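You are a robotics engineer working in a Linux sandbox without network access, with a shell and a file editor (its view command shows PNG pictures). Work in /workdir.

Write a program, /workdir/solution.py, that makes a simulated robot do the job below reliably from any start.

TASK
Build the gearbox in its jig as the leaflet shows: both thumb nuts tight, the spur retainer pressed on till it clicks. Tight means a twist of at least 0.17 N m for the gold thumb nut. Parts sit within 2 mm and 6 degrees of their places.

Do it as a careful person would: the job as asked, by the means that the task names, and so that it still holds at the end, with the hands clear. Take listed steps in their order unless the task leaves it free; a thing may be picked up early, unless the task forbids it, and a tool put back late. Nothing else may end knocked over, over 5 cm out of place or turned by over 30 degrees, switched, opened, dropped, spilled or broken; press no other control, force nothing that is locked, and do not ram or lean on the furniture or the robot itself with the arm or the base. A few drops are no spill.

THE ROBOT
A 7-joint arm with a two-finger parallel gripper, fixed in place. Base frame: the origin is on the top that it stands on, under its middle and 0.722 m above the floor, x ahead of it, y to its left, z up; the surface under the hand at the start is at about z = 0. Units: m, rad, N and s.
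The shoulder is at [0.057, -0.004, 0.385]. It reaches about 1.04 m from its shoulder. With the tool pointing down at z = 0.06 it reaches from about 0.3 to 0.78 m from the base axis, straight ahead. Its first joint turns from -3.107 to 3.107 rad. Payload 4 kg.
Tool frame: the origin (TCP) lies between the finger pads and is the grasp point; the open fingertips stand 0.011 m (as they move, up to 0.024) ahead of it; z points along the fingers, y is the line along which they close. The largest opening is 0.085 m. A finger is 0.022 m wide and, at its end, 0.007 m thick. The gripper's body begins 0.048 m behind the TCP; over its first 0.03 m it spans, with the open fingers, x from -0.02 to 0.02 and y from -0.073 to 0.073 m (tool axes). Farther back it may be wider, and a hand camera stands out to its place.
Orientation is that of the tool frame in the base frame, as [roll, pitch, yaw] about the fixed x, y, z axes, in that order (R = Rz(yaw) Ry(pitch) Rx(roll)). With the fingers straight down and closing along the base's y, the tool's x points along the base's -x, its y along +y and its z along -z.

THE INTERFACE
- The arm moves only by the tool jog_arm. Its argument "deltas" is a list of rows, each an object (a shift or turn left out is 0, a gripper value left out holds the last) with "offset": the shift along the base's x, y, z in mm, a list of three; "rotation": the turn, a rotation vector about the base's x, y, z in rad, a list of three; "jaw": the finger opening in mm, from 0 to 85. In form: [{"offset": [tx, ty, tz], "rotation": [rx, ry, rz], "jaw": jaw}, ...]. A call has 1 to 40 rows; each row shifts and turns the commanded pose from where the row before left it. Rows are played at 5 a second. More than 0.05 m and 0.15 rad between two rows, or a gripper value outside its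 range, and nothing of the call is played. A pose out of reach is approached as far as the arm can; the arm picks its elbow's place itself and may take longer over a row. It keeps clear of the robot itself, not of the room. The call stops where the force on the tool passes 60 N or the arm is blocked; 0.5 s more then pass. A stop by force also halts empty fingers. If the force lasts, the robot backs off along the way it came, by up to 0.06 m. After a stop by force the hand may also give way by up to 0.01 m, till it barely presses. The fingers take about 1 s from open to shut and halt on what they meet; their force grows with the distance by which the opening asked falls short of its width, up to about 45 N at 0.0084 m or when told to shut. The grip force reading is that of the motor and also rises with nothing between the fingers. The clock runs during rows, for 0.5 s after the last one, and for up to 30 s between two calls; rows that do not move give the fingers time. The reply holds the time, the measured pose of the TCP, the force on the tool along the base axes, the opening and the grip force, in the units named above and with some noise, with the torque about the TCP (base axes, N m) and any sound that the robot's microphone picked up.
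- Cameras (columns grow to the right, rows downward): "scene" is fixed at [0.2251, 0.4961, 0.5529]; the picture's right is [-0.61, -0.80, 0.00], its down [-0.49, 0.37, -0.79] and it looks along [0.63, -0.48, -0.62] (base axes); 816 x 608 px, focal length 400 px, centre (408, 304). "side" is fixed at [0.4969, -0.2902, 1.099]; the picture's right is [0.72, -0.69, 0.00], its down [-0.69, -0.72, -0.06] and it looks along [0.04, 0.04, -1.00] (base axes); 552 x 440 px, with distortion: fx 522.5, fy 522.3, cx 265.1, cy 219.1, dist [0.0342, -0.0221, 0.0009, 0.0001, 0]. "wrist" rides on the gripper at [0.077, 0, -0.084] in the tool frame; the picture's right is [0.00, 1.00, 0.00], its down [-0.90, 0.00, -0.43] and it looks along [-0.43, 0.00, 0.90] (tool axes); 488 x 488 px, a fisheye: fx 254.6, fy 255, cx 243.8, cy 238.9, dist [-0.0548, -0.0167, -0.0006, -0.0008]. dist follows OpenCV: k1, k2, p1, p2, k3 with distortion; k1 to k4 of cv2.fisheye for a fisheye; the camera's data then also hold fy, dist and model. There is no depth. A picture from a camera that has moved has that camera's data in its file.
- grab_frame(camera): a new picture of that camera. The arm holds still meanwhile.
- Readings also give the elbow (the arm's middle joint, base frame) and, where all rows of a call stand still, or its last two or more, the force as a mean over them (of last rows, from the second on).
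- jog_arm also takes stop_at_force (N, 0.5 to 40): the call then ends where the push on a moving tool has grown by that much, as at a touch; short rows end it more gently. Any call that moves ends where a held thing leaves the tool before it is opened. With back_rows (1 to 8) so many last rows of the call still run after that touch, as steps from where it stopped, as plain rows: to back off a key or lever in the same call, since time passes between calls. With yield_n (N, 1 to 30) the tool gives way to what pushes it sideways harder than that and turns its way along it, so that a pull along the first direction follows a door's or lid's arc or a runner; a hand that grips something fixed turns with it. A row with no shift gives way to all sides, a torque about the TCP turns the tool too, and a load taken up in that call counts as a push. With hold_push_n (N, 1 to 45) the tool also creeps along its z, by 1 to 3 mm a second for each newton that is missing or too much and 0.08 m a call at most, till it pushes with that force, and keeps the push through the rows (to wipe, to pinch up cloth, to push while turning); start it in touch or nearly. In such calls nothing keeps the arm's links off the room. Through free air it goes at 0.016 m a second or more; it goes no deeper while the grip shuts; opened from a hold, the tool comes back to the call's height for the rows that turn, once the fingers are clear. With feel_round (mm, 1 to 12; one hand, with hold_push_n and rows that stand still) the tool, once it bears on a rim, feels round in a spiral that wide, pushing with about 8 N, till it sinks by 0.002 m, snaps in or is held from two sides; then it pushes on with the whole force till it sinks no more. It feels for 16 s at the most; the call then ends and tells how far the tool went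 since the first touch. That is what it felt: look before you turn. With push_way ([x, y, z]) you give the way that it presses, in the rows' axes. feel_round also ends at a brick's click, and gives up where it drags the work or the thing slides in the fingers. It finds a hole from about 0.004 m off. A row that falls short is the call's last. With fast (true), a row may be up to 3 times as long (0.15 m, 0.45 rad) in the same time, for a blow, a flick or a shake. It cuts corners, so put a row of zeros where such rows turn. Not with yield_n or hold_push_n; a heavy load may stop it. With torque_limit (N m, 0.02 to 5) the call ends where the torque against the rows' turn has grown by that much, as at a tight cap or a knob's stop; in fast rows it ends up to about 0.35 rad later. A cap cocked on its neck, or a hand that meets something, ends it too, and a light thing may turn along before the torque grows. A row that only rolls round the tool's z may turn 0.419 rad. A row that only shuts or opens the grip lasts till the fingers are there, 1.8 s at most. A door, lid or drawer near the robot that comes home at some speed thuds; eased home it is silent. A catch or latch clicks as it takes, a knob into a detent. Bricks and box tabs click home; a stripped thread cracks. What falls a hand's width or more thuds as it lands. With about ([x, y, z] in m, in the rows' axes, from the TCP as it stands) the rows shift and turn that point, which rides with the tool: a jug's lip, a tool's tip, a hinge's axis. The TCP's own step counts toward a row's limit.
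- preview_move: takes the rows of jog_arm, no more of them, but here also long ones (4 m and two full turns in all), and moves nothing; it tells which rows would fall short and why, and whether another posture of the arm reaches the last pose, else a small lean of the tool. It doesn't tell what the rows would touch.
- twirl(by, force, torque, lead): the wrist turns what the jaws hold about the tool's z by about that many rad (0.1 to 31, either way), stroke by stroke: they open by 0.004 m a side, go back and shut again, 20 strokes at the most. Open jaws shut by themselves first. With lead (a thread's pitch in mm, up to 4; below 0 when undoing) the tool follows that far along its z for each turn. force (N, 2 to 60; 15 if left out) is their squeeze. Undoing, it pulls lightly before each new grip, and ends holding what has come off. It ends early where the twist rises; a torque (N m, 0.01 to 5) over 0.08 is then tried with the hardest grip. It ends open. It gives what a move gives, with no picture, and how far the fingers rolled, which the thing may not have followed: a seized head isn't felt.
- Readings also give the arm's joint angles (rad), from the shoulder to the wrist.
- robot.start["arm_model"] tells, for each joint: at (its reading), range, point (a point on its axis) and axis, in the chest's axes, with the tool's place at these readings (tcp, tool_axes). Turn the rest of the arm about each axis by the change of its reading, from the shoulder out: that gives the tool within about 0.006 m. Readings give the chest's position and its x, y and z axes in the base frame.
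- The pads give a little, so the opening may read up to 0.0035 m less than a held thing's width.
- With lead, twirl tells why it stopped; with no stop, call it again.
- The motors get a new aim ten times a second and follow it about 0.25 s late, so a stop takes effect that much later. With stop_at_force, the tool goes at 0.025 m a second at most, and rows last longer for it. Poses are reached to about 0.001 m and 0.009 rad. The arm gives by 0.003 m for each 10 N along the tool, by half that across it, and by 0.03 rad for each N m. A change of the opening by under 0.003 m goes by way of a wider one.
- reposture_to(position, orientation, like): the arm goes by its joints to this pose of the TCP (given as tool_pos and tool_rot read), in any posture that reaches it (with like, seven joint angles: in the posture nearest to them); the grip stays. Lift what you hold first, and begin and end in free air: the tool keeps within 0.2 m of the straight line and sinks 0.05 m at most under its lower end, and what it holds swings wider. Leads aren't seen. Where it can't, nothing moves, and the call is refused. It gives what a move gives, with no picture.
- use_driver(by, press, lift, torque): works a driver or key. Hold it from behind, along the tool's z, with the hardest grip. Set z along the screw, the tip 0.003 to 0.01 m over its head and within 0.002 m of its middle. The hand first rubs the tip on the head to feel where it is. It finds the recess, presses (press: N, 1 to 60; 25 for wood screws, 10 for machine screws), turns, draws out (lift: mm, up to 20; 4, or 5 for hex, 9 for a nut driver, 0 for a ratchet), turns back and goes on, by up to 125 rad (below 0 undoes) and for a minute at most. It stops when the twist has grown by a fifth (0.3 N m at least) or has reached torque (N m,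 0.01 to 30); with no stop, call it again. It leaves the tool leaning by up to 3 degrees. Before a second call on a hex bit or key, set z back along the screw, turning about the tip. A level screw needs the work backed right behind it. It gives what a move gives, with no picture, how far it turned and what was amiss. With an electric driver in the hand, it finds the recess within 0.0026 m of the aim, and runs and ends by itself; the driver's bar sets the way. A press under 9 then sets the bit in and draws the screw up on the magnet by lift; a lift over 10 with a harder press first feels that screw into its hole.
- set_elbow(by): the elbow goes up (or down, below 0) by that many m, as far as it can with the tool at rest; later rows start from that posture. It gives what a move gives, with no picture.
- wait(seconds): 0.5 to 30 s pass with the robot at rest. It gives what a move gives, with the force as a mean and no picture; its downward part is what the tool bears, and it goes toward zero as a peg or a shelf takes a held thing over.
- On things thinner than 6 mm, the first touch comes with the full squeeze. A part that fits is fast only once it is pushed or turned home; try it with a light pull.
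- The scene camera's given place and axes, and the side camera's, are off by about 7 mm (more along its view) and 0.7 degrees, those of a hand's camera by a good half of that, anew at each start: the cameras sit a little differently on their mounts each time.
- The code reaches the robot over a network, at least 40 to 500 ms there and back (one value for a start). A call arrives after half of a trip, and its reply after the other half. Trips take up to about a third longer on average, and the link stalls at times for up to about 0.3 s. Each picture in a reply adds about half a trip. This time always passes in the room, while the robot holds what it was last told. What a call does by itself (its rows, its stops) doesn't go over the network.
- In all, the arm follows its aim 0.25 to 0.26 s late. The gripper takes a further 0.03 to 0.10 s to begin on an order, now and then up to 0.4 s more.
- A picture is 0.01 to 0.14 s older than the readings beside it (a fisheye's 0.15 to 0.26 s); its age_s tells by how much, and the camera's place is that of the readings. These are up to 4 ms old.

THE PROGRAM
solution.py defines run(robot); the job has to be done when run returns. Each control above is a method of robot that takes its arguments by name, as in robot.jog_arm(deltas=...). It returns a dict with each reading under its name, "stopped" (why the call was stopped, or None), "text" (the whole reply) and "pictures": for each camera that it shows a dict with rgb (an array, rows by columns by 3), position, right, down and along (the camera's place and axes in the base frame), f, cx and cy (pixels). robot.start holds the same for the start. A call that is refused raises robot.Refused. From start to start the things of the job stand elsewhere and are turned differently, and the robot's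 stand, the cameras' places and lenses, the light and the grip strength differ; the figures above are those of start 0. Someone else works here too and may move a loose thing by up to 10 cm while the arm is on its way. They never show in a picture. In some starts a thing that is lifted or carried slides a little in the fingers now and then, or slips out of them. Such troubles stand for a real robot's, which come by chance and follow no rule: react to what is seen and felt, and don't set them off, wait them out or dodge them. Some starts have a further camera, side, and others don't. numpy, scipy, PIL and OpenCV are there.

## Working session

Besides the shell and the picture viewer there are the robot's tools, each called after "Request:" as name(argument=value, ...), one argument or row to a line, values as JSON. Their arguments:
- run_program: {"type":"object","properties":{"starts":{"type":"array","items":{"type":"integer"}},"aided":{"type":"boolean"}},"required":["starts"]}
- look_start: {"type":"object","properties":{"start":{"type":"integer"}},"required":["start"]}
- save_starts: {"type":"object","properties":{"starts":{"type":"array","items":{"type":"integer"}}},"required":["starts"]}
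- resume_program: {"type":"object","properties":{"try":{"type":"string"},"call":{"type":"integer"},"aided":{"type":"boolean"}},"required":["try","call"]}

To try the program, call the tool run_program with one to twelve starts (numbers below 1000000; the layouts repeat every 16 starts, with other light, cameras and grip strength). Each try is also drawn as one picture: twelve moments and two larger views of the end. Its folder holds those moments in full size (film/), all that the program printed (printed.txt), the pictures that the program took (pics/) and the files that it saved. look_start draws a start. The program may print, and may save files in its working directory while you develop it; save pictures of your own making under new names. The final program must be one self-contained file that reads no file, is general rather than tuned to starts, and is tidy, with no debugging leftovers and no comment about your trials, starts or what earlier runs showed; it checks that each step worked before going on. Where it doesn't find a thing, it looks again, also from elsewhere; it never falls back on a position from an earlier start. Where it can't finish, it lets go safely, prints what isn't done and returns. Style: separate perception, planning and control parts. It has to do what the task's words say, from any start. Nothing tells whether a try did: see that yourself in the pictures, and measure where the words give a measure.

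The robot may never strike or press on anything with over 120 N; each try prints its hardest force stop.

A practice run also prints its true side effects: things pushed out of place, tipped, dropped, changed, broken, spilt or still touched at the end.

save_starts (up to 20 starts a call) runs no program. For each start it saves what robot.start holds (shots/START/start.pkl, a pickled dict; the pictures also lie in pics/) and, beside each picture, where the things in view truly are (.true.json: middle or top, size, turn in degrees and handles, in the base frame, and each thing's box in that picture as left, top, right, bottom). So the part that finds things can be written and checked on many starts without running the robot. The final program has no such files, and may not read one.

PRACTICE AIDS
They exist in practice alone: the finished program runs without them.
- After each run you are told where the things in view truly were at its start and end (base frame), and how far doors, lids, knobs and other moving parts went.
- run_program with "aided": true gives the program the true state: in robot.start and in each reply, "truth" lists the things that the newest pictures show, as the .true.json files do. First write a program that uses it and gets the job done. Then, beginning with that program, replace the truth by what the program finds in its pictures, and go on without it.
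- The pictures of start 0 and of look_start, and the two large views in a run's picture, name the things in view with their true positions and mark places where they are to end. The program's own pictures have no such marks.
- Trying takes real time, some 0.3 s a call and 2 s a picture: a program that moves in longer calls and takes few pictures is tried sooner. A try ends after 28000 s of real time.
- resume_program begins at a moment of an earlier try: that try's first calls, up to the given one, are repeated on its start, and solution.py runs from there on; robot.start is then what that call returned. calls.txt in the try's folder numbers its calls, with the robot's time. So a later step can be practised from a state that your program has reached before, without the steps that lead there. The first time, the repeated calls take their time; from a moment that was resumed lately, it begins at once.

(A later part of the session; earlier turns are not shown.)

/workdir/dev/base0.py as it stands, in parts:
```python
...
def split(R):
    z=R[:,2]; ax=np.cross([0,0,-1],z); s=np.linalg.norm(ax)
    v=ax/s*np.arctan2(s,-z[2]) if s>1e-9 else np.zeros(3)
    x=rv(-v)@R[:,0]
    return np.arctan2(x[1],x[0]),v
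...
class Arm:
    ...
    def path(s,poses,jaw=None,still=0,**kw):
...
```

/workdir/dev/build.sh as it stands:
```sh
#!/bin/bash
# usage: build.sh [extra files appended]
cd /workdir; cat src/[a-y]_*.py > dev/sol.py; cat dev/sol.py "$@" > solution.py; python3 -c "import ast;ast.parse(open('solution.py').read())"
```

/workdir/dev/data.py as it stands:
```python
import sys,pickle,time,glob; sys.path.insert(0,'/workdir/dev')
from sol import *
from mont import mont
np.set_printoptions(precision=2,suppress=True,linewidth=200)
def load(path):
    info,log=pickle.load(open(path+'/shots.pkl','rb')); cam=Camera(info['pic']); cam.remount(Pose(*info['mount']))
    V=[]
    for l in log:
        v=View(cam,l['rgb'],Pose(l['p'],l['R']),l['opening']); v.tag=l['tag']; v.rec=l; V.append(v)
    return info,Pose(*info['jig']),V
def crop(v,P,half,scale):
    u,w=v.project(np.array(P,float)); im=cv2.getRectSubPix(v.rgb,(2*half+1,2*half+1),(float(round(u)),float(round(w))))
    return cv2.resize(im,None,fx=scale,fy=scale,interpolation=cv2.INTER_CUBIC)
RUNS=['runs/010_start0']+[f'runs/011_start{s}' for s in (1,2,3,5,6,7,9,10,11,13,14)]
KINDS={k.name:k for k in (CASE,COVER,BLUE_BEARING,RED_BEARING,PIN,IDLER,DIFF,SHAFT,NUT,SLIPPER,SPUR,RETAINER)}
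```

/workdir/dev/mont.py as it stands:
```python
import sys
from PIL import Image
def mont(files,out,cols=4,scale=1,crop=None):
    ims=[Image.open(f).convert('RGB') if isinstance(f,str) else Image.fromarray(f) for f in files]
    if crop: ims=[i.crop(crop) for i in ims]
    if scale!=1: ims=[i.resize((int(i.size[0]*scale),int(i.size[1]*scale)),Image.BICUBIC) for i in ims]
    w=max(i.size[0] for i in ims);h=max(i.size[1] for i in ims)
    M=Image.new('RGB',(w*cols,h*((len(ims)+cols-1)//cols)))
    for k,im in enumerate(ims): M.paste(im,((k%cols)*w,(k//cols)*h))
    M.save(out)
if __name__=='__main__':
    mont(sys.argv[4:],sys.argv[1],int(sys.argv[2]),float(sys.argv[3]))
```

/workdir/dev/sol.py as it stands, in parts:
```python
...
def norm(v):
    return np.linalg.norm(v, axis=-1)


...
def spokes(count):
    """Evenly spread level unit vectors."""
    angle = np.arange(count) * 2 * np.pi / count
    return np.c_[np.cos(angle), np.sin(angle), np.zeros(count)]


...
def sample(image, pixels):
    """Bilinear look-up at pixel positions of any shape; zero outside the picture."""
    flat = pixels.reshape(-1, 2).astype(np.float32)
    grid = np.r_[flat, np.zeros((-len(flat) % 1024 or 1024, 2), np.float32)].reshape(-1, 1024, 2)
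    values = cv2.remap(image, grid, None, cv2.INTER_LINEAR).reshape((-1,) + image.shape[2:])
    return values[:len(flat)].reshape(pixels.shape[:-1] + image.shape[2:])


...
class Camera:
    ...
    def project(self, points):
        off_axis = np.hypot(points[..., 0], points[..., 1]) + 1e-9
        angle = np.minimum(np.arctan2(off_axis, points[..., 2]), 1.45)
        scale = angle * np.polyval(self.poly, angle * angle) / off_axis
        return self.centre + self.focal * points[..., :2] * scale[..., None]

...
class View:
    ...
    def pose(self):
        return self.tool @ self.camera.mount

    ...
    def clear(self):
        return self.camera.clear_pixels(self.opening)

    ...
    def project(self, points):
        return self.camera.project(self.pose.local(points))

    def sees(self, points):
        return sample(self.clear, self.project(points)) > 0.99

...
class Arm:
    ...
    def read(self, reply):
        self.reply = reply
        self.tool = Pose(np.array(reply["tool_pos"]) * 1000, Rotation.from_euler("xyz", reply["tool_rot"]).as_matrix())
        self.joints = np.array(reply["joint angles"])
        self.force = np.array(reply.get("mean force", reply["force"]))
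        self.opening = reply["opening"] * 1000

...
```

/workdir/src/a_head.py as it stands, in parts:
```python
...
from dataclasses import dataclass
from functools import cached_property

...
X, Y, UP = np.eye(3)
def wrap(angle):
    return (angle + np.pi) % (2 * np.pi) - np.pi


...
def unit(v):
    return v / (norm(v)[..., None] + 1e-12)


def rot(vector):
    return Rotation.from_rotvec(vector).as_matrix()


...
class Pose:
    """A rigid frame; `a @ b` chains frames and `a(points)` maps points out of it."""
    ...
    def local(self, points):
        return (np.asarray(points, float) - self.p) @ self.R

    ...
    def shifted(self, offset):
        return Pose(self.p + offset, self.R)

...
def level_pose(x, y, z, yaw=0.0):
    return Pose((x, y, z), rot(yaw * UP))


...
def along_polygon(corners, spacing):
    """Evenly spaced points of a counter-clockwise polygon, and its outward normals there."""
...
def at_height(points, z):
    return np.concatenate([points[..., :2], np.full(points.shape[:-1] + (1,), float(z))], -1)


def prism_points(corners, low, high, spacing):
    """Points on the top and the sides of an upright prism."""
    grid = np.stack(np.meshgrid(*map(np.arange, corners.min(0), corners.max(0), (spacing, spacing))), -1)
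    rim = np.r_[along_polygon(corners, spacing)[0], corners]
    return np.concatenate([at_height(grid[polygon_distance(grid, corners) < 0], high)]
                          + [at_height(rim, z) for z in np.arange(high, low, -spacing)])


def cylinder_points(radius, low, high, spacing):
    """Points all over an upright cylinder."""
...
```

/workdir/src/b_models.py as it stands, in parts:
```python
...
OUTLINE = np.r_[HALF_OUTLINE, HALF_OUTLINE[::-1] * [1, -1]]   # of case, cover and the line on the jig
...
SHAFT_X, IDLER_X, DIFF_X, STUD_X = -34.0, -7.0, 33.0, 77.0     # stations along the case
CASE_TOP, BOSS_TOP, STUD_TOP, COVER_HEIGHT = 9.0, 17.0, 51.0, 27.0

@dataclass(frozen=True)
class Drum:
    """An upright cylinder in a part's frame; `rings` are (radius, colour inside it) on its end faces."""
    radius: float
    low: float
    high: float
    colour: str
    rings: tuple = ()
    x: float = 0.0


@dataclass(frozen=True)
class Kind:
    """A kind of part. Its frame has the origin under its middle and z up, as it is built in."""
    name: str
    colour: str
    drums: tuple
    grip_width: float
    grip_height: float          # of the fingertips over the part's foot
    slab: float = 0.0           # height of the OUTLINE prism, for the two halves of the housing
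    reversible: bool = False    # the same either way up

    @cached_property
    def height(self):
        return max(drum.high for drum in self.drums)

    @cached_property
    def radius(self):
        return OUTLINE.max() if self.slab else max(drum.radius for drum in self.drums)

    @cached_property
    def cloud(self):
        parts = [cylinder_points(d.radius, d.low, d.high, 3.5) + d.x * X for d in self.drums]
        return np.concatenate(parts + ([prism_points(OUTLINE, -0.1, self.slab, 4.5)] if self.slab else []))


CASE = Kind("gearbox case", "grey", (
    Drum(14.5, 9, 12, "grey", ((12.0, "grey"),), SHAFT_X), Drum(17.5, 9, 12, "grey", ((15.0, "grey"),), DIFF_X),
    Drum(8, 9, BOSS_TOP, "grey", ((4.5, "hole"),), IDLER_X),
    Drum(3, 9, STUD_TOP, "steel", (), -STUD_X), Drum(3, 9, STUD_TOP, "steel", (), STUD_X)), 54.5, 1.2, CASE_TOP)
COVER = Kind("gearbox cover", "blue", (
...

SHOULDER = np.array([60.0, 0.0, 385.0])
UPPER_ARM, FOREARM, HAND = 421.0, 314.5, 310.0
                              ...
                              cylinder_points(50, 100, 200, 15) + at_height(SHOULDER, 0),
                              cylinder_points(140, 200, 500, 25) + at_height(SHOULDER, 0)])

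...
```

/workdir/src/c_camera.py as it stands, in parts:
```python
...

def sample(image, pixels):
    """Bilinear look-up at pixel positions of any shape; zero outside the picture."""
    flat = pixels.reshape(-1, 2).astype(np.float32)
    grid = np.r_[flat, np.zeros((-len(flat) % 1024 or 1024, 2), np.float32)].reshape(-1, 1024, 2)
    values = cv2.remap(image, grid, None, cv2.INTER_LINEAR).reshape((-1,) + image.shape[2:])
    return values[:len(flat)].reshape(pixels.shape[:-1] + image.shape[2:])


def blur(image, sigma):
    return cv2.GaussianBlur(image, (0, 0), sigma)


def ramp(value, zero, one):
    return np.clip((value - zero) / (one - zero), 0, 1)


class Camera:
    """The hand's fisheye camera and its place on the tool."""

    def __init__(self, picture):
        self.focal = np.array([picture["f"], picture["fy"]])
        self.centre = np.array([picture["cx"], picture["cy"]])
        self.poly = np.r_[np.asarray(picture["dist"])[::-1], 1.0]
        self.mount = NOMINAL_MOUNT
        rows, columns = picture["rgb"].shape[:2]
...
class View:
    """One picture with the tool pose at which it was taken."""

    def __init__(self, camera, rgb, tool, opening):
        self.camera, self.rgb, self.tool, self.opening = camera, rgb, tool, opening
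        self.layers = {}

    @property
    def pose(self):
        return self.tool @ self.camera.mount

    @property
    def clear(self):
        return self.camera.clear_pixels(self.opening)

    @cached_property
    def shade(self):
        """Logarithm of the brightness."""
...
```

View /workdir/tmp/m.png

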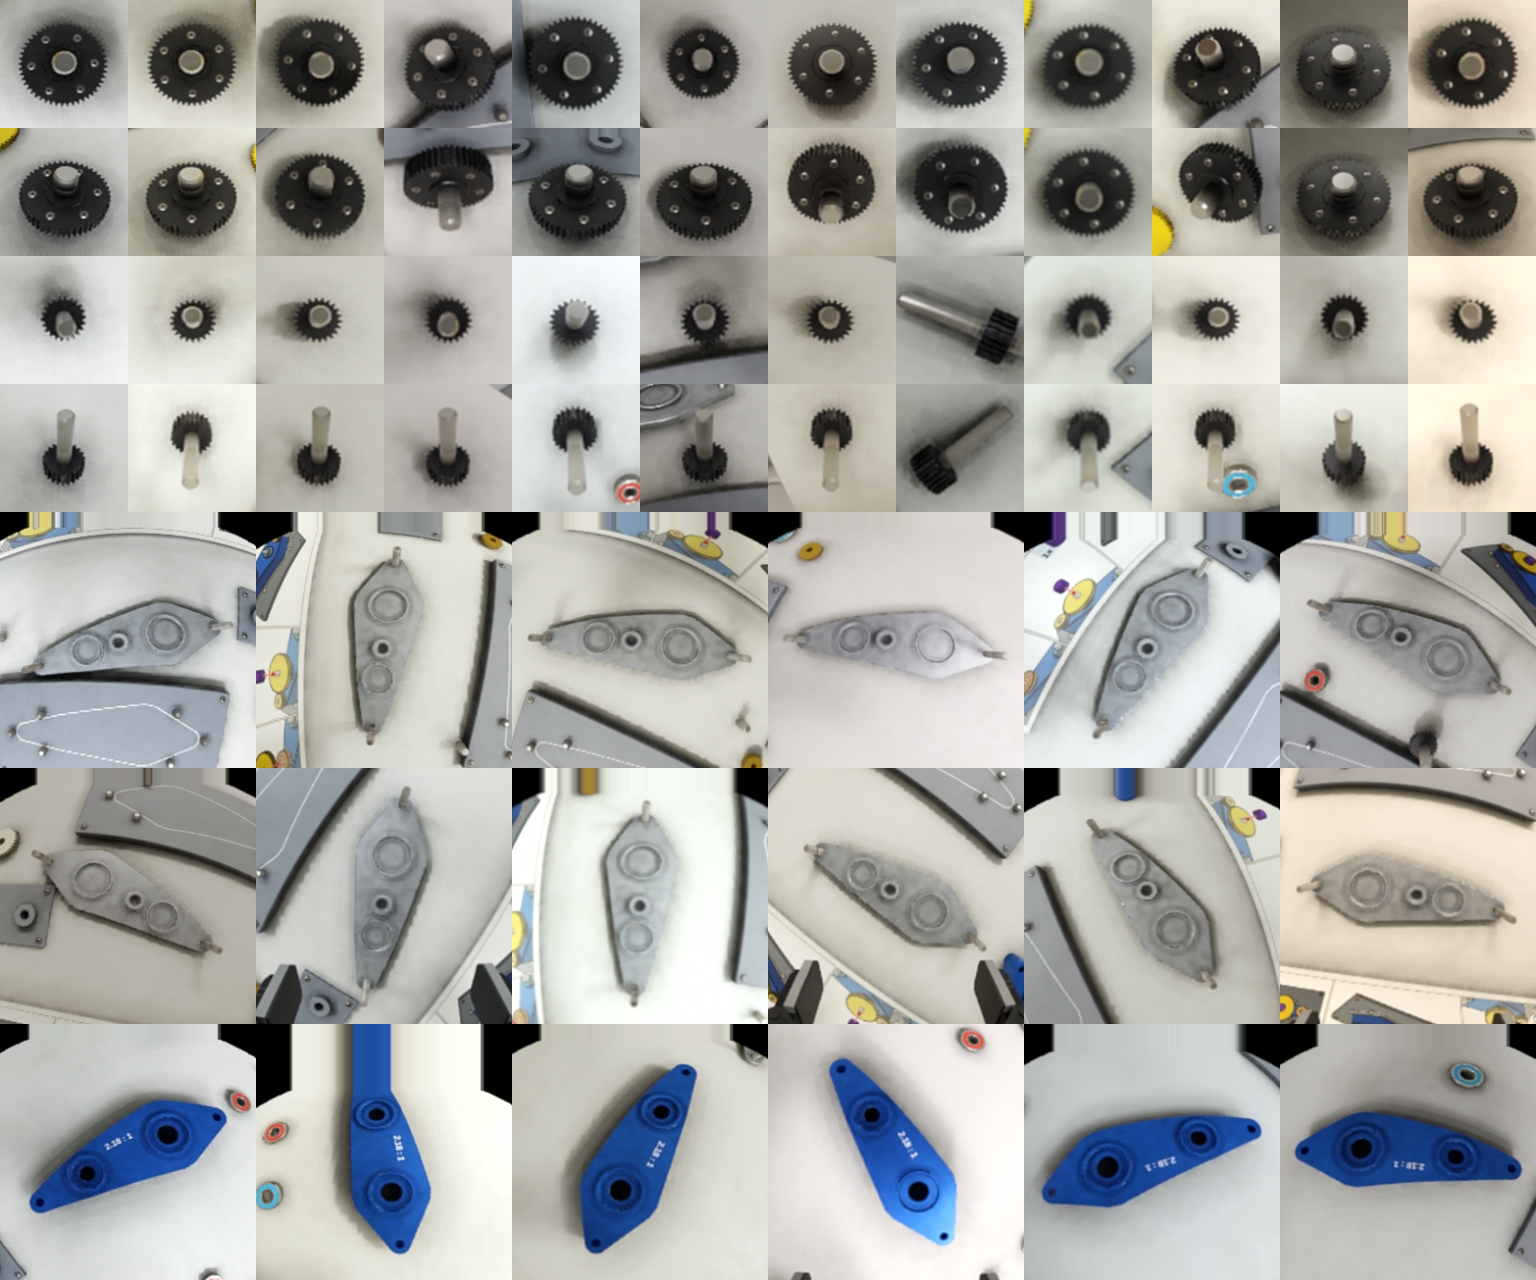

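```bash
cd /workdir && python3 - <<'E'
import sys; sys.path.insert(0,'dev')
from data import *
D=[load(r) for r in RUNS]
def white(v):
    px=v.rgb[::4,::4][v.clear[::4,::4]>0].astype(float); px=px[(px.max(1)<250)&(px.min(1)>90)]
    return np.median(px,0)
for name,r,z in (('large blue bearing',10,8),('small red bearing',7.5,8),('gold thumb nut',7,12),('spur retainer',4,14),('slipper plate',14,8),('slipper plate',7,8),('yellow spur gear',15,8),('gearbox cover',6,27),('idler gear',10,12),('differential gear',12,20)):
    out=[]
    for info,jig,V in D:
        for v in V:
            if v.tag=='near '+name:
                c=np.array(v.rec['thing']['centre'])*1000; c[2]=z; w=white(v)
                col=np.median(sample(v.rgb,v.project(c+spokes(24)*r)),0)/w
                h=cv2.cvtColor(col.astype(np.float32)[None,None],cv2.COLOR_RGB2HSV)[0,0]
                if h[1]>.15 or 'gear' in name: out.append(h)
    out=np.array(out); print(name,r,'H',out[:,0].min().round(),np.median(out[:,0]).round(),out[:,0].max().round(),'S',out[:,1].min().round(2),out[:,1].max().round(2),'V',out[:,2].min().round(2),out[:,2].max().round(2))
print([white(V[10]).round() for _,_,V in D])
# survey appearance
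ims=[]
for name in ('idler pin','idler gear','small red bearing','large blue bearing','gold thumb nut','top shaft'):
  for k in (0,1):
    for info,jig,V in D:
        t=[t for t in info['truth'] if t['name']==name][0]; c=np.array(t['centre'])*1000
        L=sorted([v for v in V if v.tag=='survey' and v.sees(c)],key=lambda v:norm(v.pose.p-c))
        ims.append(cv2.resize(crop(L[k],c,18,1),(100,100),interpolation=cv2.INTER_CUBIC) if len(L)>k else np.zeros((100,100,3),np.uint8))
mont(ims,'tmp/m.png',12)
E
```

```text
large blue bearing 10 H 194.0 197.0 201.0 S 0.6 0.81 V 0.84 1.32
small red bearing 7.5 H 5.0 6.0 7.0 S 0.64 0.79 V 0.75 1.09
gold thumb nut 7 H 37.0 43.0 45.0 S 0.71 0.82 V 0.27 1.21
spur retainer 4 H 265.0 268.0 272.0 S 0.64 0.71 V 0.45 0.75
slipper plate 14 H 26.0 27.0 29.0 S 0.51 0.59 V 0.69 0.91
slipper plate 7 H 27.0 28.0 32.0 S 0.88 0.93 V 0.83 1.14
yellow spur gear 15 H 50.0 54.0 55.0 S 0.73 0.88 V 0.82 1.25
gearbox cover 6 H 217.0 218.0 220.0 S 0.82 0.86 V 0.67 0.86
idler gear 10 H 5.0 50.0 99.0 S 0.02 0.11 V 0.91 1.21
differential gear 12 H 19.0 220.0 355.0 S 0.01 0.09 V 0.13 0.35
[array([192., 195., 193.]), array([223., 223., 210.]), array([177., 176., 167.]), array([196., 192., 188.]), array([192., 196., 195.]), array([174., 172., 166.]), array([179., 174., 162.]), array([201., 203., 198.]), array([206., 211., 204.]), array([200., 196., 184.]), array([201., 201., 190.]), array([203., 195., 183.])]
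```

View /workdir/tmp/m.png

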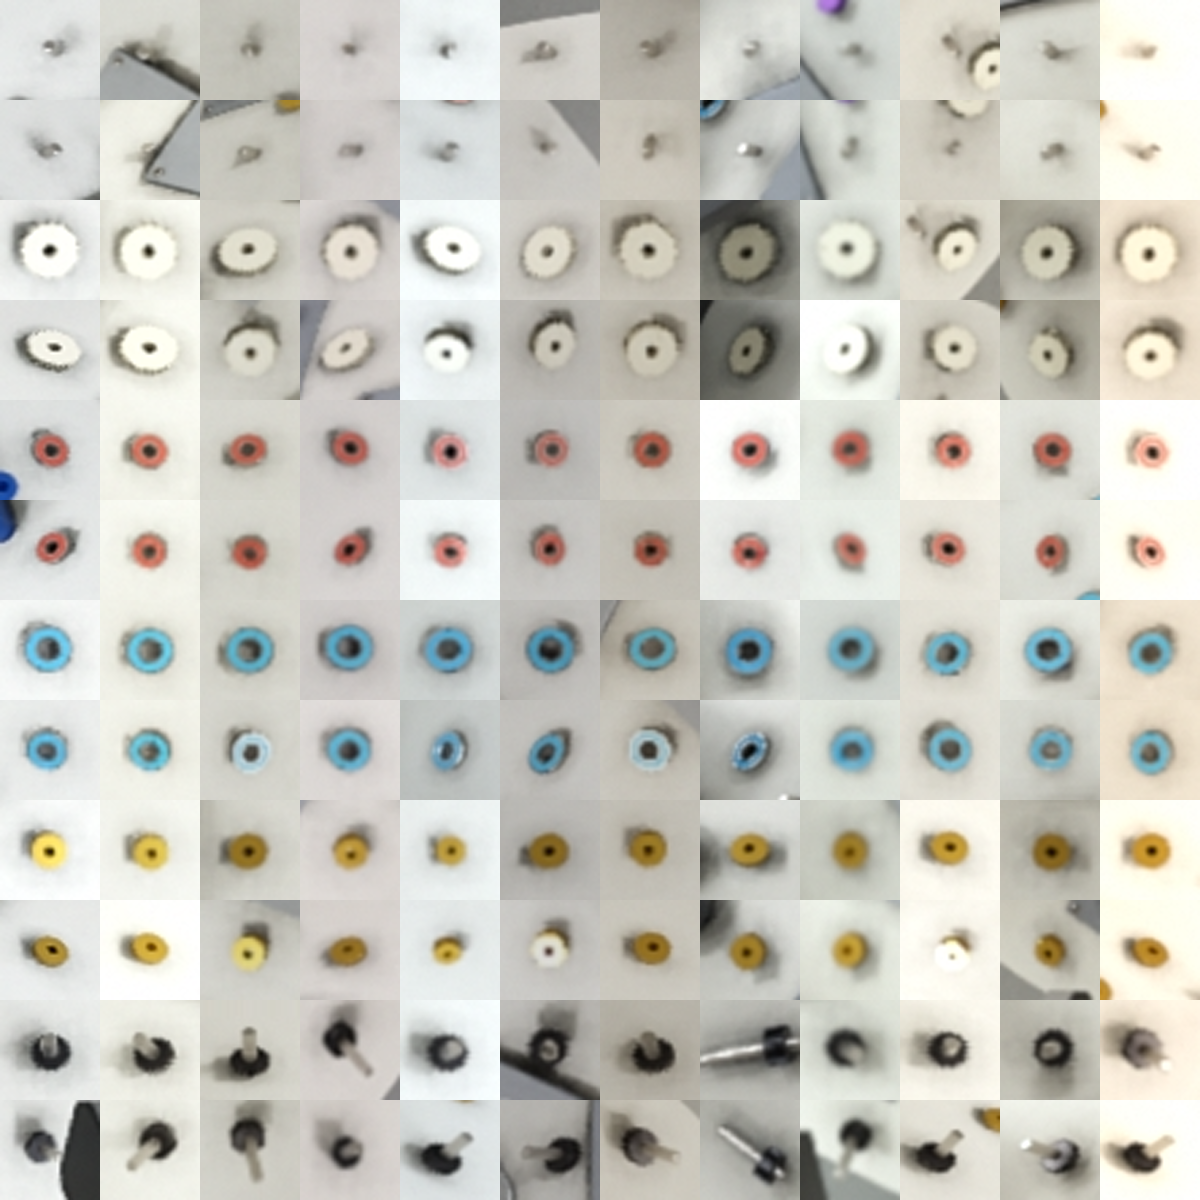

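```bash
cd /workdir && python3 - <<'E'
s=open('src/b_models.py').read()
a=s.index('@dataclass(frozen=True)\nclass Drum'); b=s.index('SHOULDER = ')
s=s[:a]+'''@dataclass(frozen=True)
class Body:
    """An upright cylinder in a part's frame or, with no radius, the OUTLINE prism.

    `cue` tells how its inside differs from its outside in a picture: a colour ("-" before it where
    the colour is outside), "dark", "light" or just "edge". `rings` are (radius, cue) on its end faces.
    """
    radius: float
    low: float
    high: float
    cue: str
    rings: tuple = ()
    x: float = 0.0
    teeth: float = 0.0          # how far they stand out of the radius

    @cached_property
    def rim(self):
        """Points round the body at z = 0, and the outward normals there."""
        if not self.radius:
            return tuple(at_height(flat, 0) for flat in along_polygon(OUTLINE, 4.0))
        outward = spokes(int(max(16, 2.4 * self.radius)))
        return outward * self.radius + self.x * X, outward

    def hides(self, points, eye):
        """Which points lie behind the body, seen from `eye`."""
        rim, outward = self.rim
        normals = np.r_[outward[::2], [UP, -UP]]
        limits = np.r_[(rim * outward).sum(1)[::2] - 0.03 * self.radius, self.high, -self.low] - 0.2
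        closing = (eye - points) @ normals.T + 1e-9
        crossing = (limits - points @ normals.T) / closing
        return np.where(closing < 0, crossing, 0).max(1) < np.where(closing > 0, crossing, 1).min(1)


@dataclass(frozen=True)
class Kind:
    """A kind of part. Its frame has the origin under its middle and z up, as it is built in."""
    name: str
    colour: str
    bodies: tuple
    grip_width: float
    grip_height: float          # of the fingertips over the part's foot
    reversible: bool = False    # the same either way up

    @cached_property
    def height(self):
        return max(body.high for body in self.bodies)

    @cached_property
    def is_round(self):
        return all(body.radius for body in self.bodies)

    @cached_property
    def widest(self):
        return max(self.bodies, key=lambda body: body.radius or np.inf)

    @cached_property
    def radius(self):
        return self.widest.radius + self.widest.teeth or OUTLINE.max()

    @cached_property
    def middle(self):
        return (self.widest.low + self.widest.high) / 2 * UP

    @cached_property
    def cloud(self):
        return np.concatenate([cylinder_points(b.radius + b.teeth, b.low, b.high, 3.5) + b.x * X if b.radius
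                               else prism_points(OUTLINE, -0.1, b.high, 4.5) for b in self.bodies])


CASE = Kind("gearbox case", "", (
    Body(0, 0, CASE_TOP, "edge"),
    Body(14.5, CASE_TOP, 12, "edge", ((12.0, "edge"),), SHAFT_X),
    Body(17.5, CASE_TOP, 12, "edge", ((15.0, "edge"),), DIFF_X),
    Body(8, CASE_TOP, BOSS_TOP, "light", ((4.5, "dark"),), IDLER_X),
    *(Body(3, CASE_TOP, STUD_TOP, "edge", (), x) for x in (-STUD_X, STUD_X))), 54.5, 1.2)
COVER = Kind("gearbox cover", "blue", (
    Body(0, 0, COVER_HEIGHT, "blue"),
    Body(14.5, COVER_HEIGHT, 31, "edge", ((12.0, "edge"),), SHAFT_X),
    Body(17.5, COVER_HEIGHT, 31, "edge", ((15.0, "edge"),), DIFF_X),
    *(Body(4, COVER_HEIGHT, COVER_HEIGHT, "dark", (), x) for x in (-STUD_X, STUD_X))), 54.5, 5.0)
BLUE_BEARING = Kind("large blue bearing", "cyan", (Body(14, 0, 8, "edge", ((12.2, "cyan"), (7.8, "-cyan"))),),
                    28, 3.5, True)
RED_BEARING = Kind("small red bearing", "red", (Body(11, 0, 8, "edge", ((9.2, "red"), (5.7, "-red"))),),
                   22, 3.5, True)
PIN = Kind("idler pin", "", (Body(4, 0, 22, "edge"),), 8, 9.5, True)
IDLER = Kind("idler gear", "", (Body(14.7, 0, 12, "light", ((4.2, "dark"),), teeth=1.2),), 31, 2.0, True)
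DIFF = Kind("differential gear", "black", (
    Body(6, 0, 8, "edge"), Body(22.6, 8, 20, "black", teeth=1.2), Body(6, 20, 42, "edge")), 12, 27.0)
SHAFT = Kind("top shaft", "black", (
    Body(4, 0, 8, "edge"), Body(9.8, 8, 20, "black", teeth=1.2), Body(4, 20, 62, "edge")), 8, 35.0)
NUT = Kind("gold thumb nut", "gold", (Body(10.5, 0, 12, "gold", ((3.0, "dark"),), teeth=0.5),), 22, 2.5, True)
SLIPPER = Kind("slipper plate", "orange", (Body(19, 0, 8, "orange", ((4.2, "dark"),)),), 38, 1.5)
SPUR = Kind("yellow spur gear", "yellow", (Body(25.6, 0, 8, "yellow", ((4.2, "dark"),), teeth=1.2),), 53, 1.5, True)
RETAINER = Kind("spur retainer", "purple", (Body(8.3, 0, 14, "purple"),), 17, 2.0)

'''+s[b:]
s=s.replace('''                              cylinder_points(140, 200, 500, 25) + at_height(SHOULDER, 0)])''','''                              cylinder_points(140, 200, 750, 30) + at_height(SHOULDER, 0),
                              cylinder_points(90, 100, 750, 30) + [-55, 170, 0]])''')
open('src/b_models.py','w').write(s)

s=open('src/a_head.py').read()
s=s.replace('from functools import cached_property','from functools import cached_property, lru_cache')
s=s.replace('''    @property
    def yaw(self):''','''    def turned(self, vector, about):
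        turn = rot(vector)
        return Pose(about + turn @ (self.p - about), turn @ self.R)

    @property
    def yaw(self):''')
open('src/a_head.py','w').write(s)

s=open('src/c_camera.py').read()
s=s.replace('''        self.layers = {}

    @property
    def pose''','''
    @property
    def pose''')
s=s.replace('''    @cached_property
    def shade(self):
        """Logarithm of the brightness."""
        return np.log(self.rgb.mean(2, dtype=np.float32) + 20)
''','''    @cached_property
    def shade(self):
        """Logarithm of the brightness."""
        return np.log(self.rgb.mean(2, dtype=np.float32) + 20)

    @property
    def balanced(self):
        """The picture scaled so that the table is a neutral 1."""
        pixels = self.rgb[::4, ::4][self.clear[::4, ::4] > 0]
        light = pixels[(pixels.min(1) >= np.median(pixels.min(1)))]
        unclipped = light[light.max(1) < 250]
        return self.rgb / np.median(unclipped if len(unclipped) > 100 else light, 0).astype(np.float32)

    @lru_cache(maxsize=16)
    def layer(self, colour):
        return blur(likeness(self.balanced, colour) if colour else self.shade, 0.6)
''')
s=s.replace('''class Camera:''','''def likeness(image, colour):
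    """How much each pixel of a white-balanced picture has a colour, from 0 to 1."""
    hue, saturation, value = cv2.split(cv2.cvtColor(image, cv2.COLOR_RGB2HSV))
    saturation = saturation * value / (value + 0.08)
    if colour == "black":
        return ramp(value, 0.62, 0.25) * ramp(saturation, 0.45, 0.25)
    middle, width = HUES[colour]
    return ramp(abs((hue - middle + 180) % 360 - 180), width, width / 2) * ramp(saturation, 0.17, 0.55)


class Camera:''')
s=s.replace('''def sample(image''','''HUES = {"red": (6, 16), "orange": (27.5, 12), "gold": (43, 15), "yellow": (54, 12),
        "cyan": (195, 18), "blue": (218, 18), "purple": (268, 28)}      # middle and width in degrees


def sample(image''').replace("=======\n\n\nHUES","=======\n\nHUES")
open('src/c_camera.py','w').write(s)
E
cat > src/e_fit.py <<'E'
# ======================================================================================
# Perception: fitting a part's model to pictures
# ======================================================================================


@dataclass(eq=False)
class Part:
    kind: Kind
    pose: Pose = None
    score: float = 0.0          # how well the pictures bore this pose out, up to about 1

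    @property
    def middle(self):
        return self.pose(self.kind.middle)

    @property
    def cloud(self):
        return self.pose(self.kind.cloud)

    def hides(self, points, eye):
        points, eye = self.pose.local(points), self.pose.local(eye)
        return np.any([body.hides(points, eye) for body in self.kind.bodies], 0)


def contours(kind, eye):
    """The edges of a part as seen from `eye` in its frame: (cue, points, tangents, outward normals)."""
    for body in kind.bodies:
        rim, outward = body.rim
        along, facing = np.cross(UP, outward), ((eye - rim) * outward).sum(1) > 0
        for z, face_shows in ((body.high, eye[2] > body.high), (body.low, eye[2] < body.low)):
            if not face_shows and body.low < body.high:
                yield body.cue.replace("light", "edge"), rim[facing] + z * UP, along[facing], outward[facing]
            elif face_shows:
                shown = ~facing | (body.cue in ("edge", "dark", "light"))
                yield body.cue, rim[shown] + z * UP, along[shown], outward[shown]
                for radius, cue in body.rings:
                    ways = spokes(int(max(16, 2.4 * radius)))
                    yield cue, ways * radius + [body.x, 0, z], np.cross(UP, ways), ways
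        if body.radius:
            toward = at_height(eye - body.x * X, 0)
            heights = np.arange(body.low + 1, body.high, 2.5)[:, None]
            for side in (-1, 1):
                way = rot(side * np.arccos(min(body.radius / (norm(toward) + 1e-9), 1)) * UP) @ unit(toward)
                yield (body.cue.replace("light", "edge"), way * body.radius + body.x * X + heights * UP,
                       0 * heights + UP, 0 * heights + way)


def agreement(cue, step):
    """How well the step from outside to inside an edge bears out its cue."""
    if cue in ("edge", "dark", "light"):
        contrast = step / (abs(step) + 0.15)
        return {"edge": abs(contrast), "dark": -contrast, "light": contrast}[cue]
    return -step if cue[0] == "-" else step


class Probes:
    """Pairs of pixels across a part's edges, which rate many small moves of the part at once.

    A move is a weighted sum of `freedoms`: rows of a shift and a turn about the part's middle.
    """

    def __init__(self, part, views, freedoms, slack=0.0, blockers=()):
        self.groups, expected = [], 0.0
        for view in views:
            eye = view.pose.p
            edges = list(contours(part.kind, part.pose.local(eye)))
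            cues = np.concatenate([[cue] * len(points) for cue, points, _, _ in edges if len(points)])
            points, along, outward = (np.concatenate([edge[i] for edge in edges]) @ part.pose.R.T for i in (1, 2, 3))
            points = points + part.pose.p
            across = np.cross(along, unit(points - eye))
            weight = norm(across) * np.where(cues == "edge", 0.5, 1.0)
            for other in (part, *blockers):
                weight[other.hides(points, eye)] = 0
            span = np.maximum(1.1 * norm(points - eye) / view.camera.focal[0],
                              np.where(cues == part.kind.widest.cue, part.kind.widest.teeth, 0)) + slack
            across = unit(across) * (np.sign((across * outward).sum(1)) * span)[:, None]
            shifts = freedoms[:, None, :3] + np.cross(freedoms[:, None, 3:], points - part.middle)
            flow = (view.project(points + 0.01 * shifts) - view.project(points)) * 100
            pairs = view.project(np.stack([points - across, points + across]))
            expected += weight.sum()
            weight *= view.sees(points)
            for cue in sorted(set(cues[weight > 0])):
                used = (cues == cue) & (weight > 0)
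                layer = view.layer("" if cue in ("edge", "dark", "light") else cue.lstrip("-"))
                self.groups.append((cue, layer, np.float32(pairs[:, used]), np.float32(flow[:, used]), weight[used]))
        self.total = max(sum(group[-1].sum() for group in self.groups), 0.4 * expected, 1.0)

    def rate(self, moves):
        scores = np.zeros(len(moves))
        for cue, layer, pairs, flow, weight in self.groups:
            inside, outside = sample(layer, pairs[:, None] + np.tensordot(np.float32(moves), flow, 1))
            scores += agreement(cue, inside - outside) @ weight
        return scores / self.total


def freedoms_of(shifts=(), turns=()):
    return np.array([np.r_[shift, 0, 0, 0] for shift in shifts] + [np.r_[0, 0, 0, turn] for turn in turns])


def moved(part, move, score):
    return Part(part.kind, part.pose.turned(move[3:], part.middle).shifted(move[:3]), score)


def scan(part, views, reach, step, ways=(X, Y), blockers=()):
    """The best pose on a grid of shifts."""
    ticks = np.arange(-round(reach / step), round(reach / step) + 1) * step
    moves, freedoms = np.stack(np.meshgrid(ticks, ticks), -1).reshape(-1, 2), freedoms_of(ways)
    scores = Probes(part, views, freedoms, 0.3 * step, blockers).rate(moves)
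    return moved(part, moves[scores.argmax()] @ freedoms, scores.max())


def refine(part, views, freedoms, blockers=()):
    """The best pose within a few lengths of each freedom, by drawing ever closer round the best moves."""
    random = np.random.default_rng(0)
    probes = Probes(part, views, freedoms, 0.0, blockers)
    mean, spread = np.zeros(len(freedoms)), np.eye(len(freedoms))
    for _ in range(5 + len(freedoms)):
        draws = random.multivariate_normal(0 * mean, spread, 25 * len(freedoms))
        moves = mean + np.r_[draws, -draws]
        best = moves[np.argsort(0.002 * norm(moves) ** 2 - probes.rate(moves))[:len(moves) // 7]]
        mean, spread = best.mean(0), 0.15 * spread + (best - mean).T @ (best - mean) / len(best)
    return moved(part, mean @ freedoms, probes.rate(mean[None])[0])


def level_freedoms(kind):
    return freedoms_of([X, Y], [] if kind.is_round else [0.02 * UP])


E
dev/build.sh; cat > tmp/t2.py <<'E'
import sys; sys.path.insert(0,'dev')
from data import *
D=[load(r) for r in RUNS]
for name,kind in KINDS.items():
    out=[];t0=time.time()
    for info,jig,V in D:
        for i,v in enumerate(V):
            if v.tag=='near '+name and v.rec['thing']['tilt']<3:
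                t=v.rec['thing']; c=np.array(t['centre'])*1000
                vs=[v]+[w for w in V[i+1:i+2] if w.tag=='slant '+name]
                p=Part(kind,level_pose(c[0]+3,c[1]-2,0,np.radians(t['yaw'])))
                p=scan(p,vs,10,1.0); p=refine(p,vs,level_freedoms(kind)); e=p.pose.p-c
                out.append([*(v.tool.R.T@at_height(e,0))[:2],np.degrees(wrap(p.pose.yaw-np.radians(t['yaw']))),p.score])
    out=np.array(out); ok=norm(out[:,:2])<3
    print(name,len(out),(~ok).sum(),'mean',out[ok].mean(0),'sd',out[ok].std(0),'scores',np.sort(out[ok,3])[:3],out[~ok,3],'%.3fs'%((time.time()-t0)/len(out)))
E
python3 tmp/t2.py
```

```text
gearbox case 12 0 mean [0.14 0.05 0.15 0.47] sd [0.37 0.59 0.35 0.04] scores [0.39 0.43 0.43] [] 0.211s
gearbox cover 12 0 mean [-0.06  0.28 -0.01  0.61] sd [0.47 0.44 0.31 0.03] scores [0.54 0.58 0.6 ] [] 0.038s
large blue bearing 24 0 mean [ 0.05 -0.    0.    0.65] sd [0.55 0.32 0.   0.03] scores [0.58 0.6  0.62] [] 0.019s
small red bearing 24 0 mean [0.13 0.06 0.   0.68] sd [0.47 0.48 0.   0.02] scores [0.64 0.65 0.65] [] 0.018s
idler pin 12 0 mean [ 0.1  -0.04  0.    0.44] sd [0.8  0.52 0.   0.04] scores [0.4  0.4  0.41] [] 0.017s
idler gear 11 0 mean [-0.06 -0.09  0.    0.62] sd [0.65 0.3  0.   0.02] scores [0.59 0.6  0.6 ] [] 0.011s
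differential gear 10 1 mean [0.14 0.24 0.   0.5 ] sd [0.31 0.61 0.   0.05] scores [0.4  0.44 0.47] [0.26] 0.033s
top shaft 11 0 mean [-0.03  0.2   0.    0.55] sd [0.65 0.51 0.   0.05] scores [0.46 0.47 0.51] [] 0.032s
gold thumb nut 24 1 mean [-0.03 -0.09  0.    0.74] sd [0.44 0.44 0.   0.05] scores [0.54 0.65 0.7 ] [0.01] 0.017s
slipper plate 12 1 mean [ 0.12 -0.08  0.    0.68] sd [0.35 0.53 0.   0.04] scores [0.61 0.63 0.65] [0.01] 0.017s
yellow spur gear 12 0 mean [-0.29  0.46  0.    0.47] sd [0.69 0.96 0.   0.02] scores [0.43 0.44 0.46] [] 0.018s
spur retainer 12 0 mean [ 0.1  -0.11  0.    0.57] sd [0.5  0.54 0.   0.08] scores [0.44 0.45 0.48] [] 0.010s
```

```bash
cd /workdir && cat >> dev/data.py <<'E'
def overlay(v,parts,half,size,centre=None):
    c=v.project(parts[0].pose(parts[0].kind.height/2*UP) if centre is None else centre).round(); sc=size/(2*half+1)
    im=cv2.resize(cv2.getRectSubPix(v.rgb,(2*half+1,2*half+1),tuple(map(float,c))),(size,size),interpolation=cv2.INTER_CUBIC)
    for p in parts:
        for cue,pts,_,_ in contours(p.kind,p.pose.local(v.pose.p)):
            if not len(pts): continue
            pts=p.pose(pts); pts=pts[~p.hides(pts,v.pose.p)]
            for q in (v.project(pts)-c+half+.5)*sc-.5: cv2.circle(im,tuple(int(round(a*8)) for a in q),8,(0,255,0) if cue=='edge' else (255,0,255),-1,cv2.LINE_AA,3)
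    return im
E
cat > tmp/t3.py <<'E'
import sys; sys.path.insert(0,'dev')
from data import *
from dataclasses import replace
D=[load(r) for r in RUNS]
def instances(name):
    kind=KINDS[name]
    for info,jig,V in D:
        for i,v in enumerate(V):
            if v.tag=='near '+name and v.rec['thing']['tilt']<3:
                t=v.rec['thing']; c=np.array(t['centre'])*1000
                vs=sorted([w for w in V if w.sees(c) and norm(w.pose.p-c)<270 and w.tag!='first'],key=lambda w:norm(w.pose.p-c))[:4]
                p=Part(kind,level_pose(c[0],c[1],0,np.radians(t['yaw'])))
                p=refine(scan(p,vs,3,1.),vs,level_freedoms(kind))
                if p.score>.3: yield p,vs
# per-contour profile scans: radius x height for each circle
def ring_scan(name,x,radii,zs,cue,arc=None):
    S=np.zeros((len(zs),len(radii)));n=0
    for p,vs in I[name]:
        for v in vs:
            e=p.pose.local(v.pose.p)
            if x is None: rim,w=CASE.bodies[0].rim
            else: w=spokes(48); rim=0*w+x*X
            f=((e-rim-w*np.mean(radii))*w).sum(1)>0
            m={None:f|~f,'far':~f,'near':f}[arc]; rim,w=rim[m],w[m]
            if m.sum()<5: continue
            P=p.pose(rim+w*radii[None,:,None,None]+UP*zs[:,None,None,None]); W=w@p.pose.R.T*.6
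            L=v.layer('' if cue in('edge','dark','light') else cue.lstrip('-'))
            ok=v.sees(P).all((0,1))
            S+=(agreement(cue,sample(L,v.project(P-W))-sample(L,v.project(P+W)))*ok).sum(-1); n+=ok.sum()
    S/=n; pk=(S==ndimage.maximum_filter(S,5))&(S>.6*S.max())
    print(name,x,cue,arc,[(round(radii[j],1),round(zs[i],1),round(S[i,j],2)) for i,j in zip(*np.nonzero(pk))])
I={n:list(instances(n)) for n in KINDS}
A=np.arange
np.set_printoptions(legacy='1.25')
ring_scan('gearbox case',None,A(-2,2,.1),A(4,14,.5),'edge')
ring_scan('gearbox case',-34,A(9,17,.1),A(6,18,.5),'edge');ring_scan('gearbox case',-34,A(9,17,.1),A(6,18,.5),'light');ring_scan('gearbox case',-34,A(9,17,.1),A(6,18,.5),'dark')
ring_scan('gearbox case',33,A(12,20,.1),A(6,18,.5),'light');ring_scan('gearbox case',33,A(12,20,.1),A(6,18,.5),'dark')
ring_scan('gearbox case',-7,A(3,11,.1),A(10,22,.5),'light');ring_scan('gearbox case',-7,A(3,11,.1),A(10,22,.5),'dark')
ring_scan('gearbox cover',None,A(-2,3,.1),A(20,34,.5),'blue','far');ring_scan('gearbox cover',None,A(-2,3,.1),A(-4,8,.5),'blue','near')
for x in (-34,33):
  for c in ('dark','light'): ring_scan('gearbox cover',x,A(3,20,.1),A(22,36,.5),c)
for x in (-77,77): ring_scan('gearbox cover',x,A(2,6,.1),A(22,36,.5),'dark')
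for n,c in (('large blue bearing','cyan'),('small red bearing','red')):
  for q in (c,'-'+c,'dark'): ring_scan(n,0,A(3,15,.1),A(4,12,.5),q)
for n,c,r,h in (('idler gear','light',15,12),('gold thumb nut','gold',11,12),('slipper plate','orange',19,8),('yellow spur gear','yellow',26,8),('spur retainer','purple',8,14),('differential gear','black',23,20),('top shaft','black',10,20)):
    ring_scan(n,0,A(r-3,r+3,.1),A(h-5,h+5,.5),c,'far'); ring_scan(n,0,A(r-3,r+3,.1),A(-3,12,.5),c,'near'); ring_scan(n,0,A(2,6,.1),A(h-5,h+5,.5),'dark')
E
python3 tmp/t3.py
```

```text
gearbox case None edge None [(1.4, 5.0, 0.31), (0.1, 8.5, 0.39), (-0.5, 11.5, 0.33)]
gearbox case -34 edge None [(14.0, 8.0, 0.38), (12.4, 10.0, 0.49), (11.7, 12.0, 0.49), (14.1, 12.5, 0.42)]
gearbox case -34 light None [(14.1, 13.0, 0.4)]
gearbox case -34 dark None [(11.6, 12.5, 0.48)]
gearbox case 33 light None [(12.0, 11.5, 0.3), (17.1, 13.0, 0.41)]
gearbox case 33 dark None [(14.6, 12.5, 0.5)]
gearbox case -7 light None [(8.0, 16.5, 0.55)]
gearbox case -7 dark None [(4.0, 16.5, 0.73)]
gearbox cover None blue far [(0.0, 26.5, 0.49)]
gearbox cover None blue near [(-0.8, -0.5, 0.39)]
gearbox cover -34 dark None [(5.4, 26.5, 0.75)]
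gearbox cover -34 light None [(9.0, 26.0, 0.19), (14.3, 31.0, 0.27)]
gearbox cover 33 dark None [(7.3, 26.5, 0.74)]
gearbox cover 33 light None [(11.0, 27.5, 0.26), (17.2, 31.0, 0.3)]
gearbox cover -77 dark None [(2.9, 27.0, 0.71)]
gearbox cover 77 dark None [(3.0, 27.0, 0.72)]
large blue bearing 0 cyan None [(11.8, 8.0, 0.49)]
large blue bearing 0 -cyan None [(8.0, 8.0, 0.48)]
large blue bearing 0 dark None [(6.5, 7.0, 0.61)]
small red bearing 0 red None [(9.1, 8.0, 0.45)]
small red bearing 0 -red None [(5.7, 8.0, 0.43)]
small red bearing 0 dark None [(3.9, 7.5, 0.71)]
idler gear 0 light far [(15.5, 12.0, 0.39)]
idler gear 0 light near [(15.4, 10.5, 0.58)]
idler gear 0 dark None [(3.7, 12.0, 0.77)]
gold thumb nut 0 gold far [(10.7, 11.0, 0.48)]
gold thumb nut 0 gold near [(10.5, 2.5, 0.46)]
gold thumb nut 0 dark None [(2.7, 12.0, 0.75)]
slipper plate 0 orange far [(19.1, 7.0, 0.46)]
slipper plate 0 orange near [(18.8, 1.0, 0.46)]
slipper plate 0 dark None [(3.7, 7.5, 0.69)]
yellow spur gear 0 yellow far [(27.0, 7.5, 0.3)]
yellow spur gear 0 yellow near [(27.8, 5.0, 0.34)]
yellow spur gear 0 dark None [(3.6, 7.5, 0.69)]
spur retainer 0 purple far [(8.0, 12.0, 0.51)]
spur retainer 0 purple near [(7.6, 0.5, 0.42), (8.1, 10.5, 0.34)]
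spur retainer 0 dark None [(5.9, 17.5, 0.14)]
differential gear 0 black far [(23.3, 20.0, 0.28)]
differential gear 0 black near [(24.4, 10.5, 0.23)]
differential gear 0 dark None [(4.2, 18.5, 0.24)]
top shaft 0 black far [(11.0, 19.0, 0.29)]
top shaft 0 black near [(11.3, 9.5, 0.32)]
top shaft 0 dark None [(2.0, 15.0, 0.09)]
```

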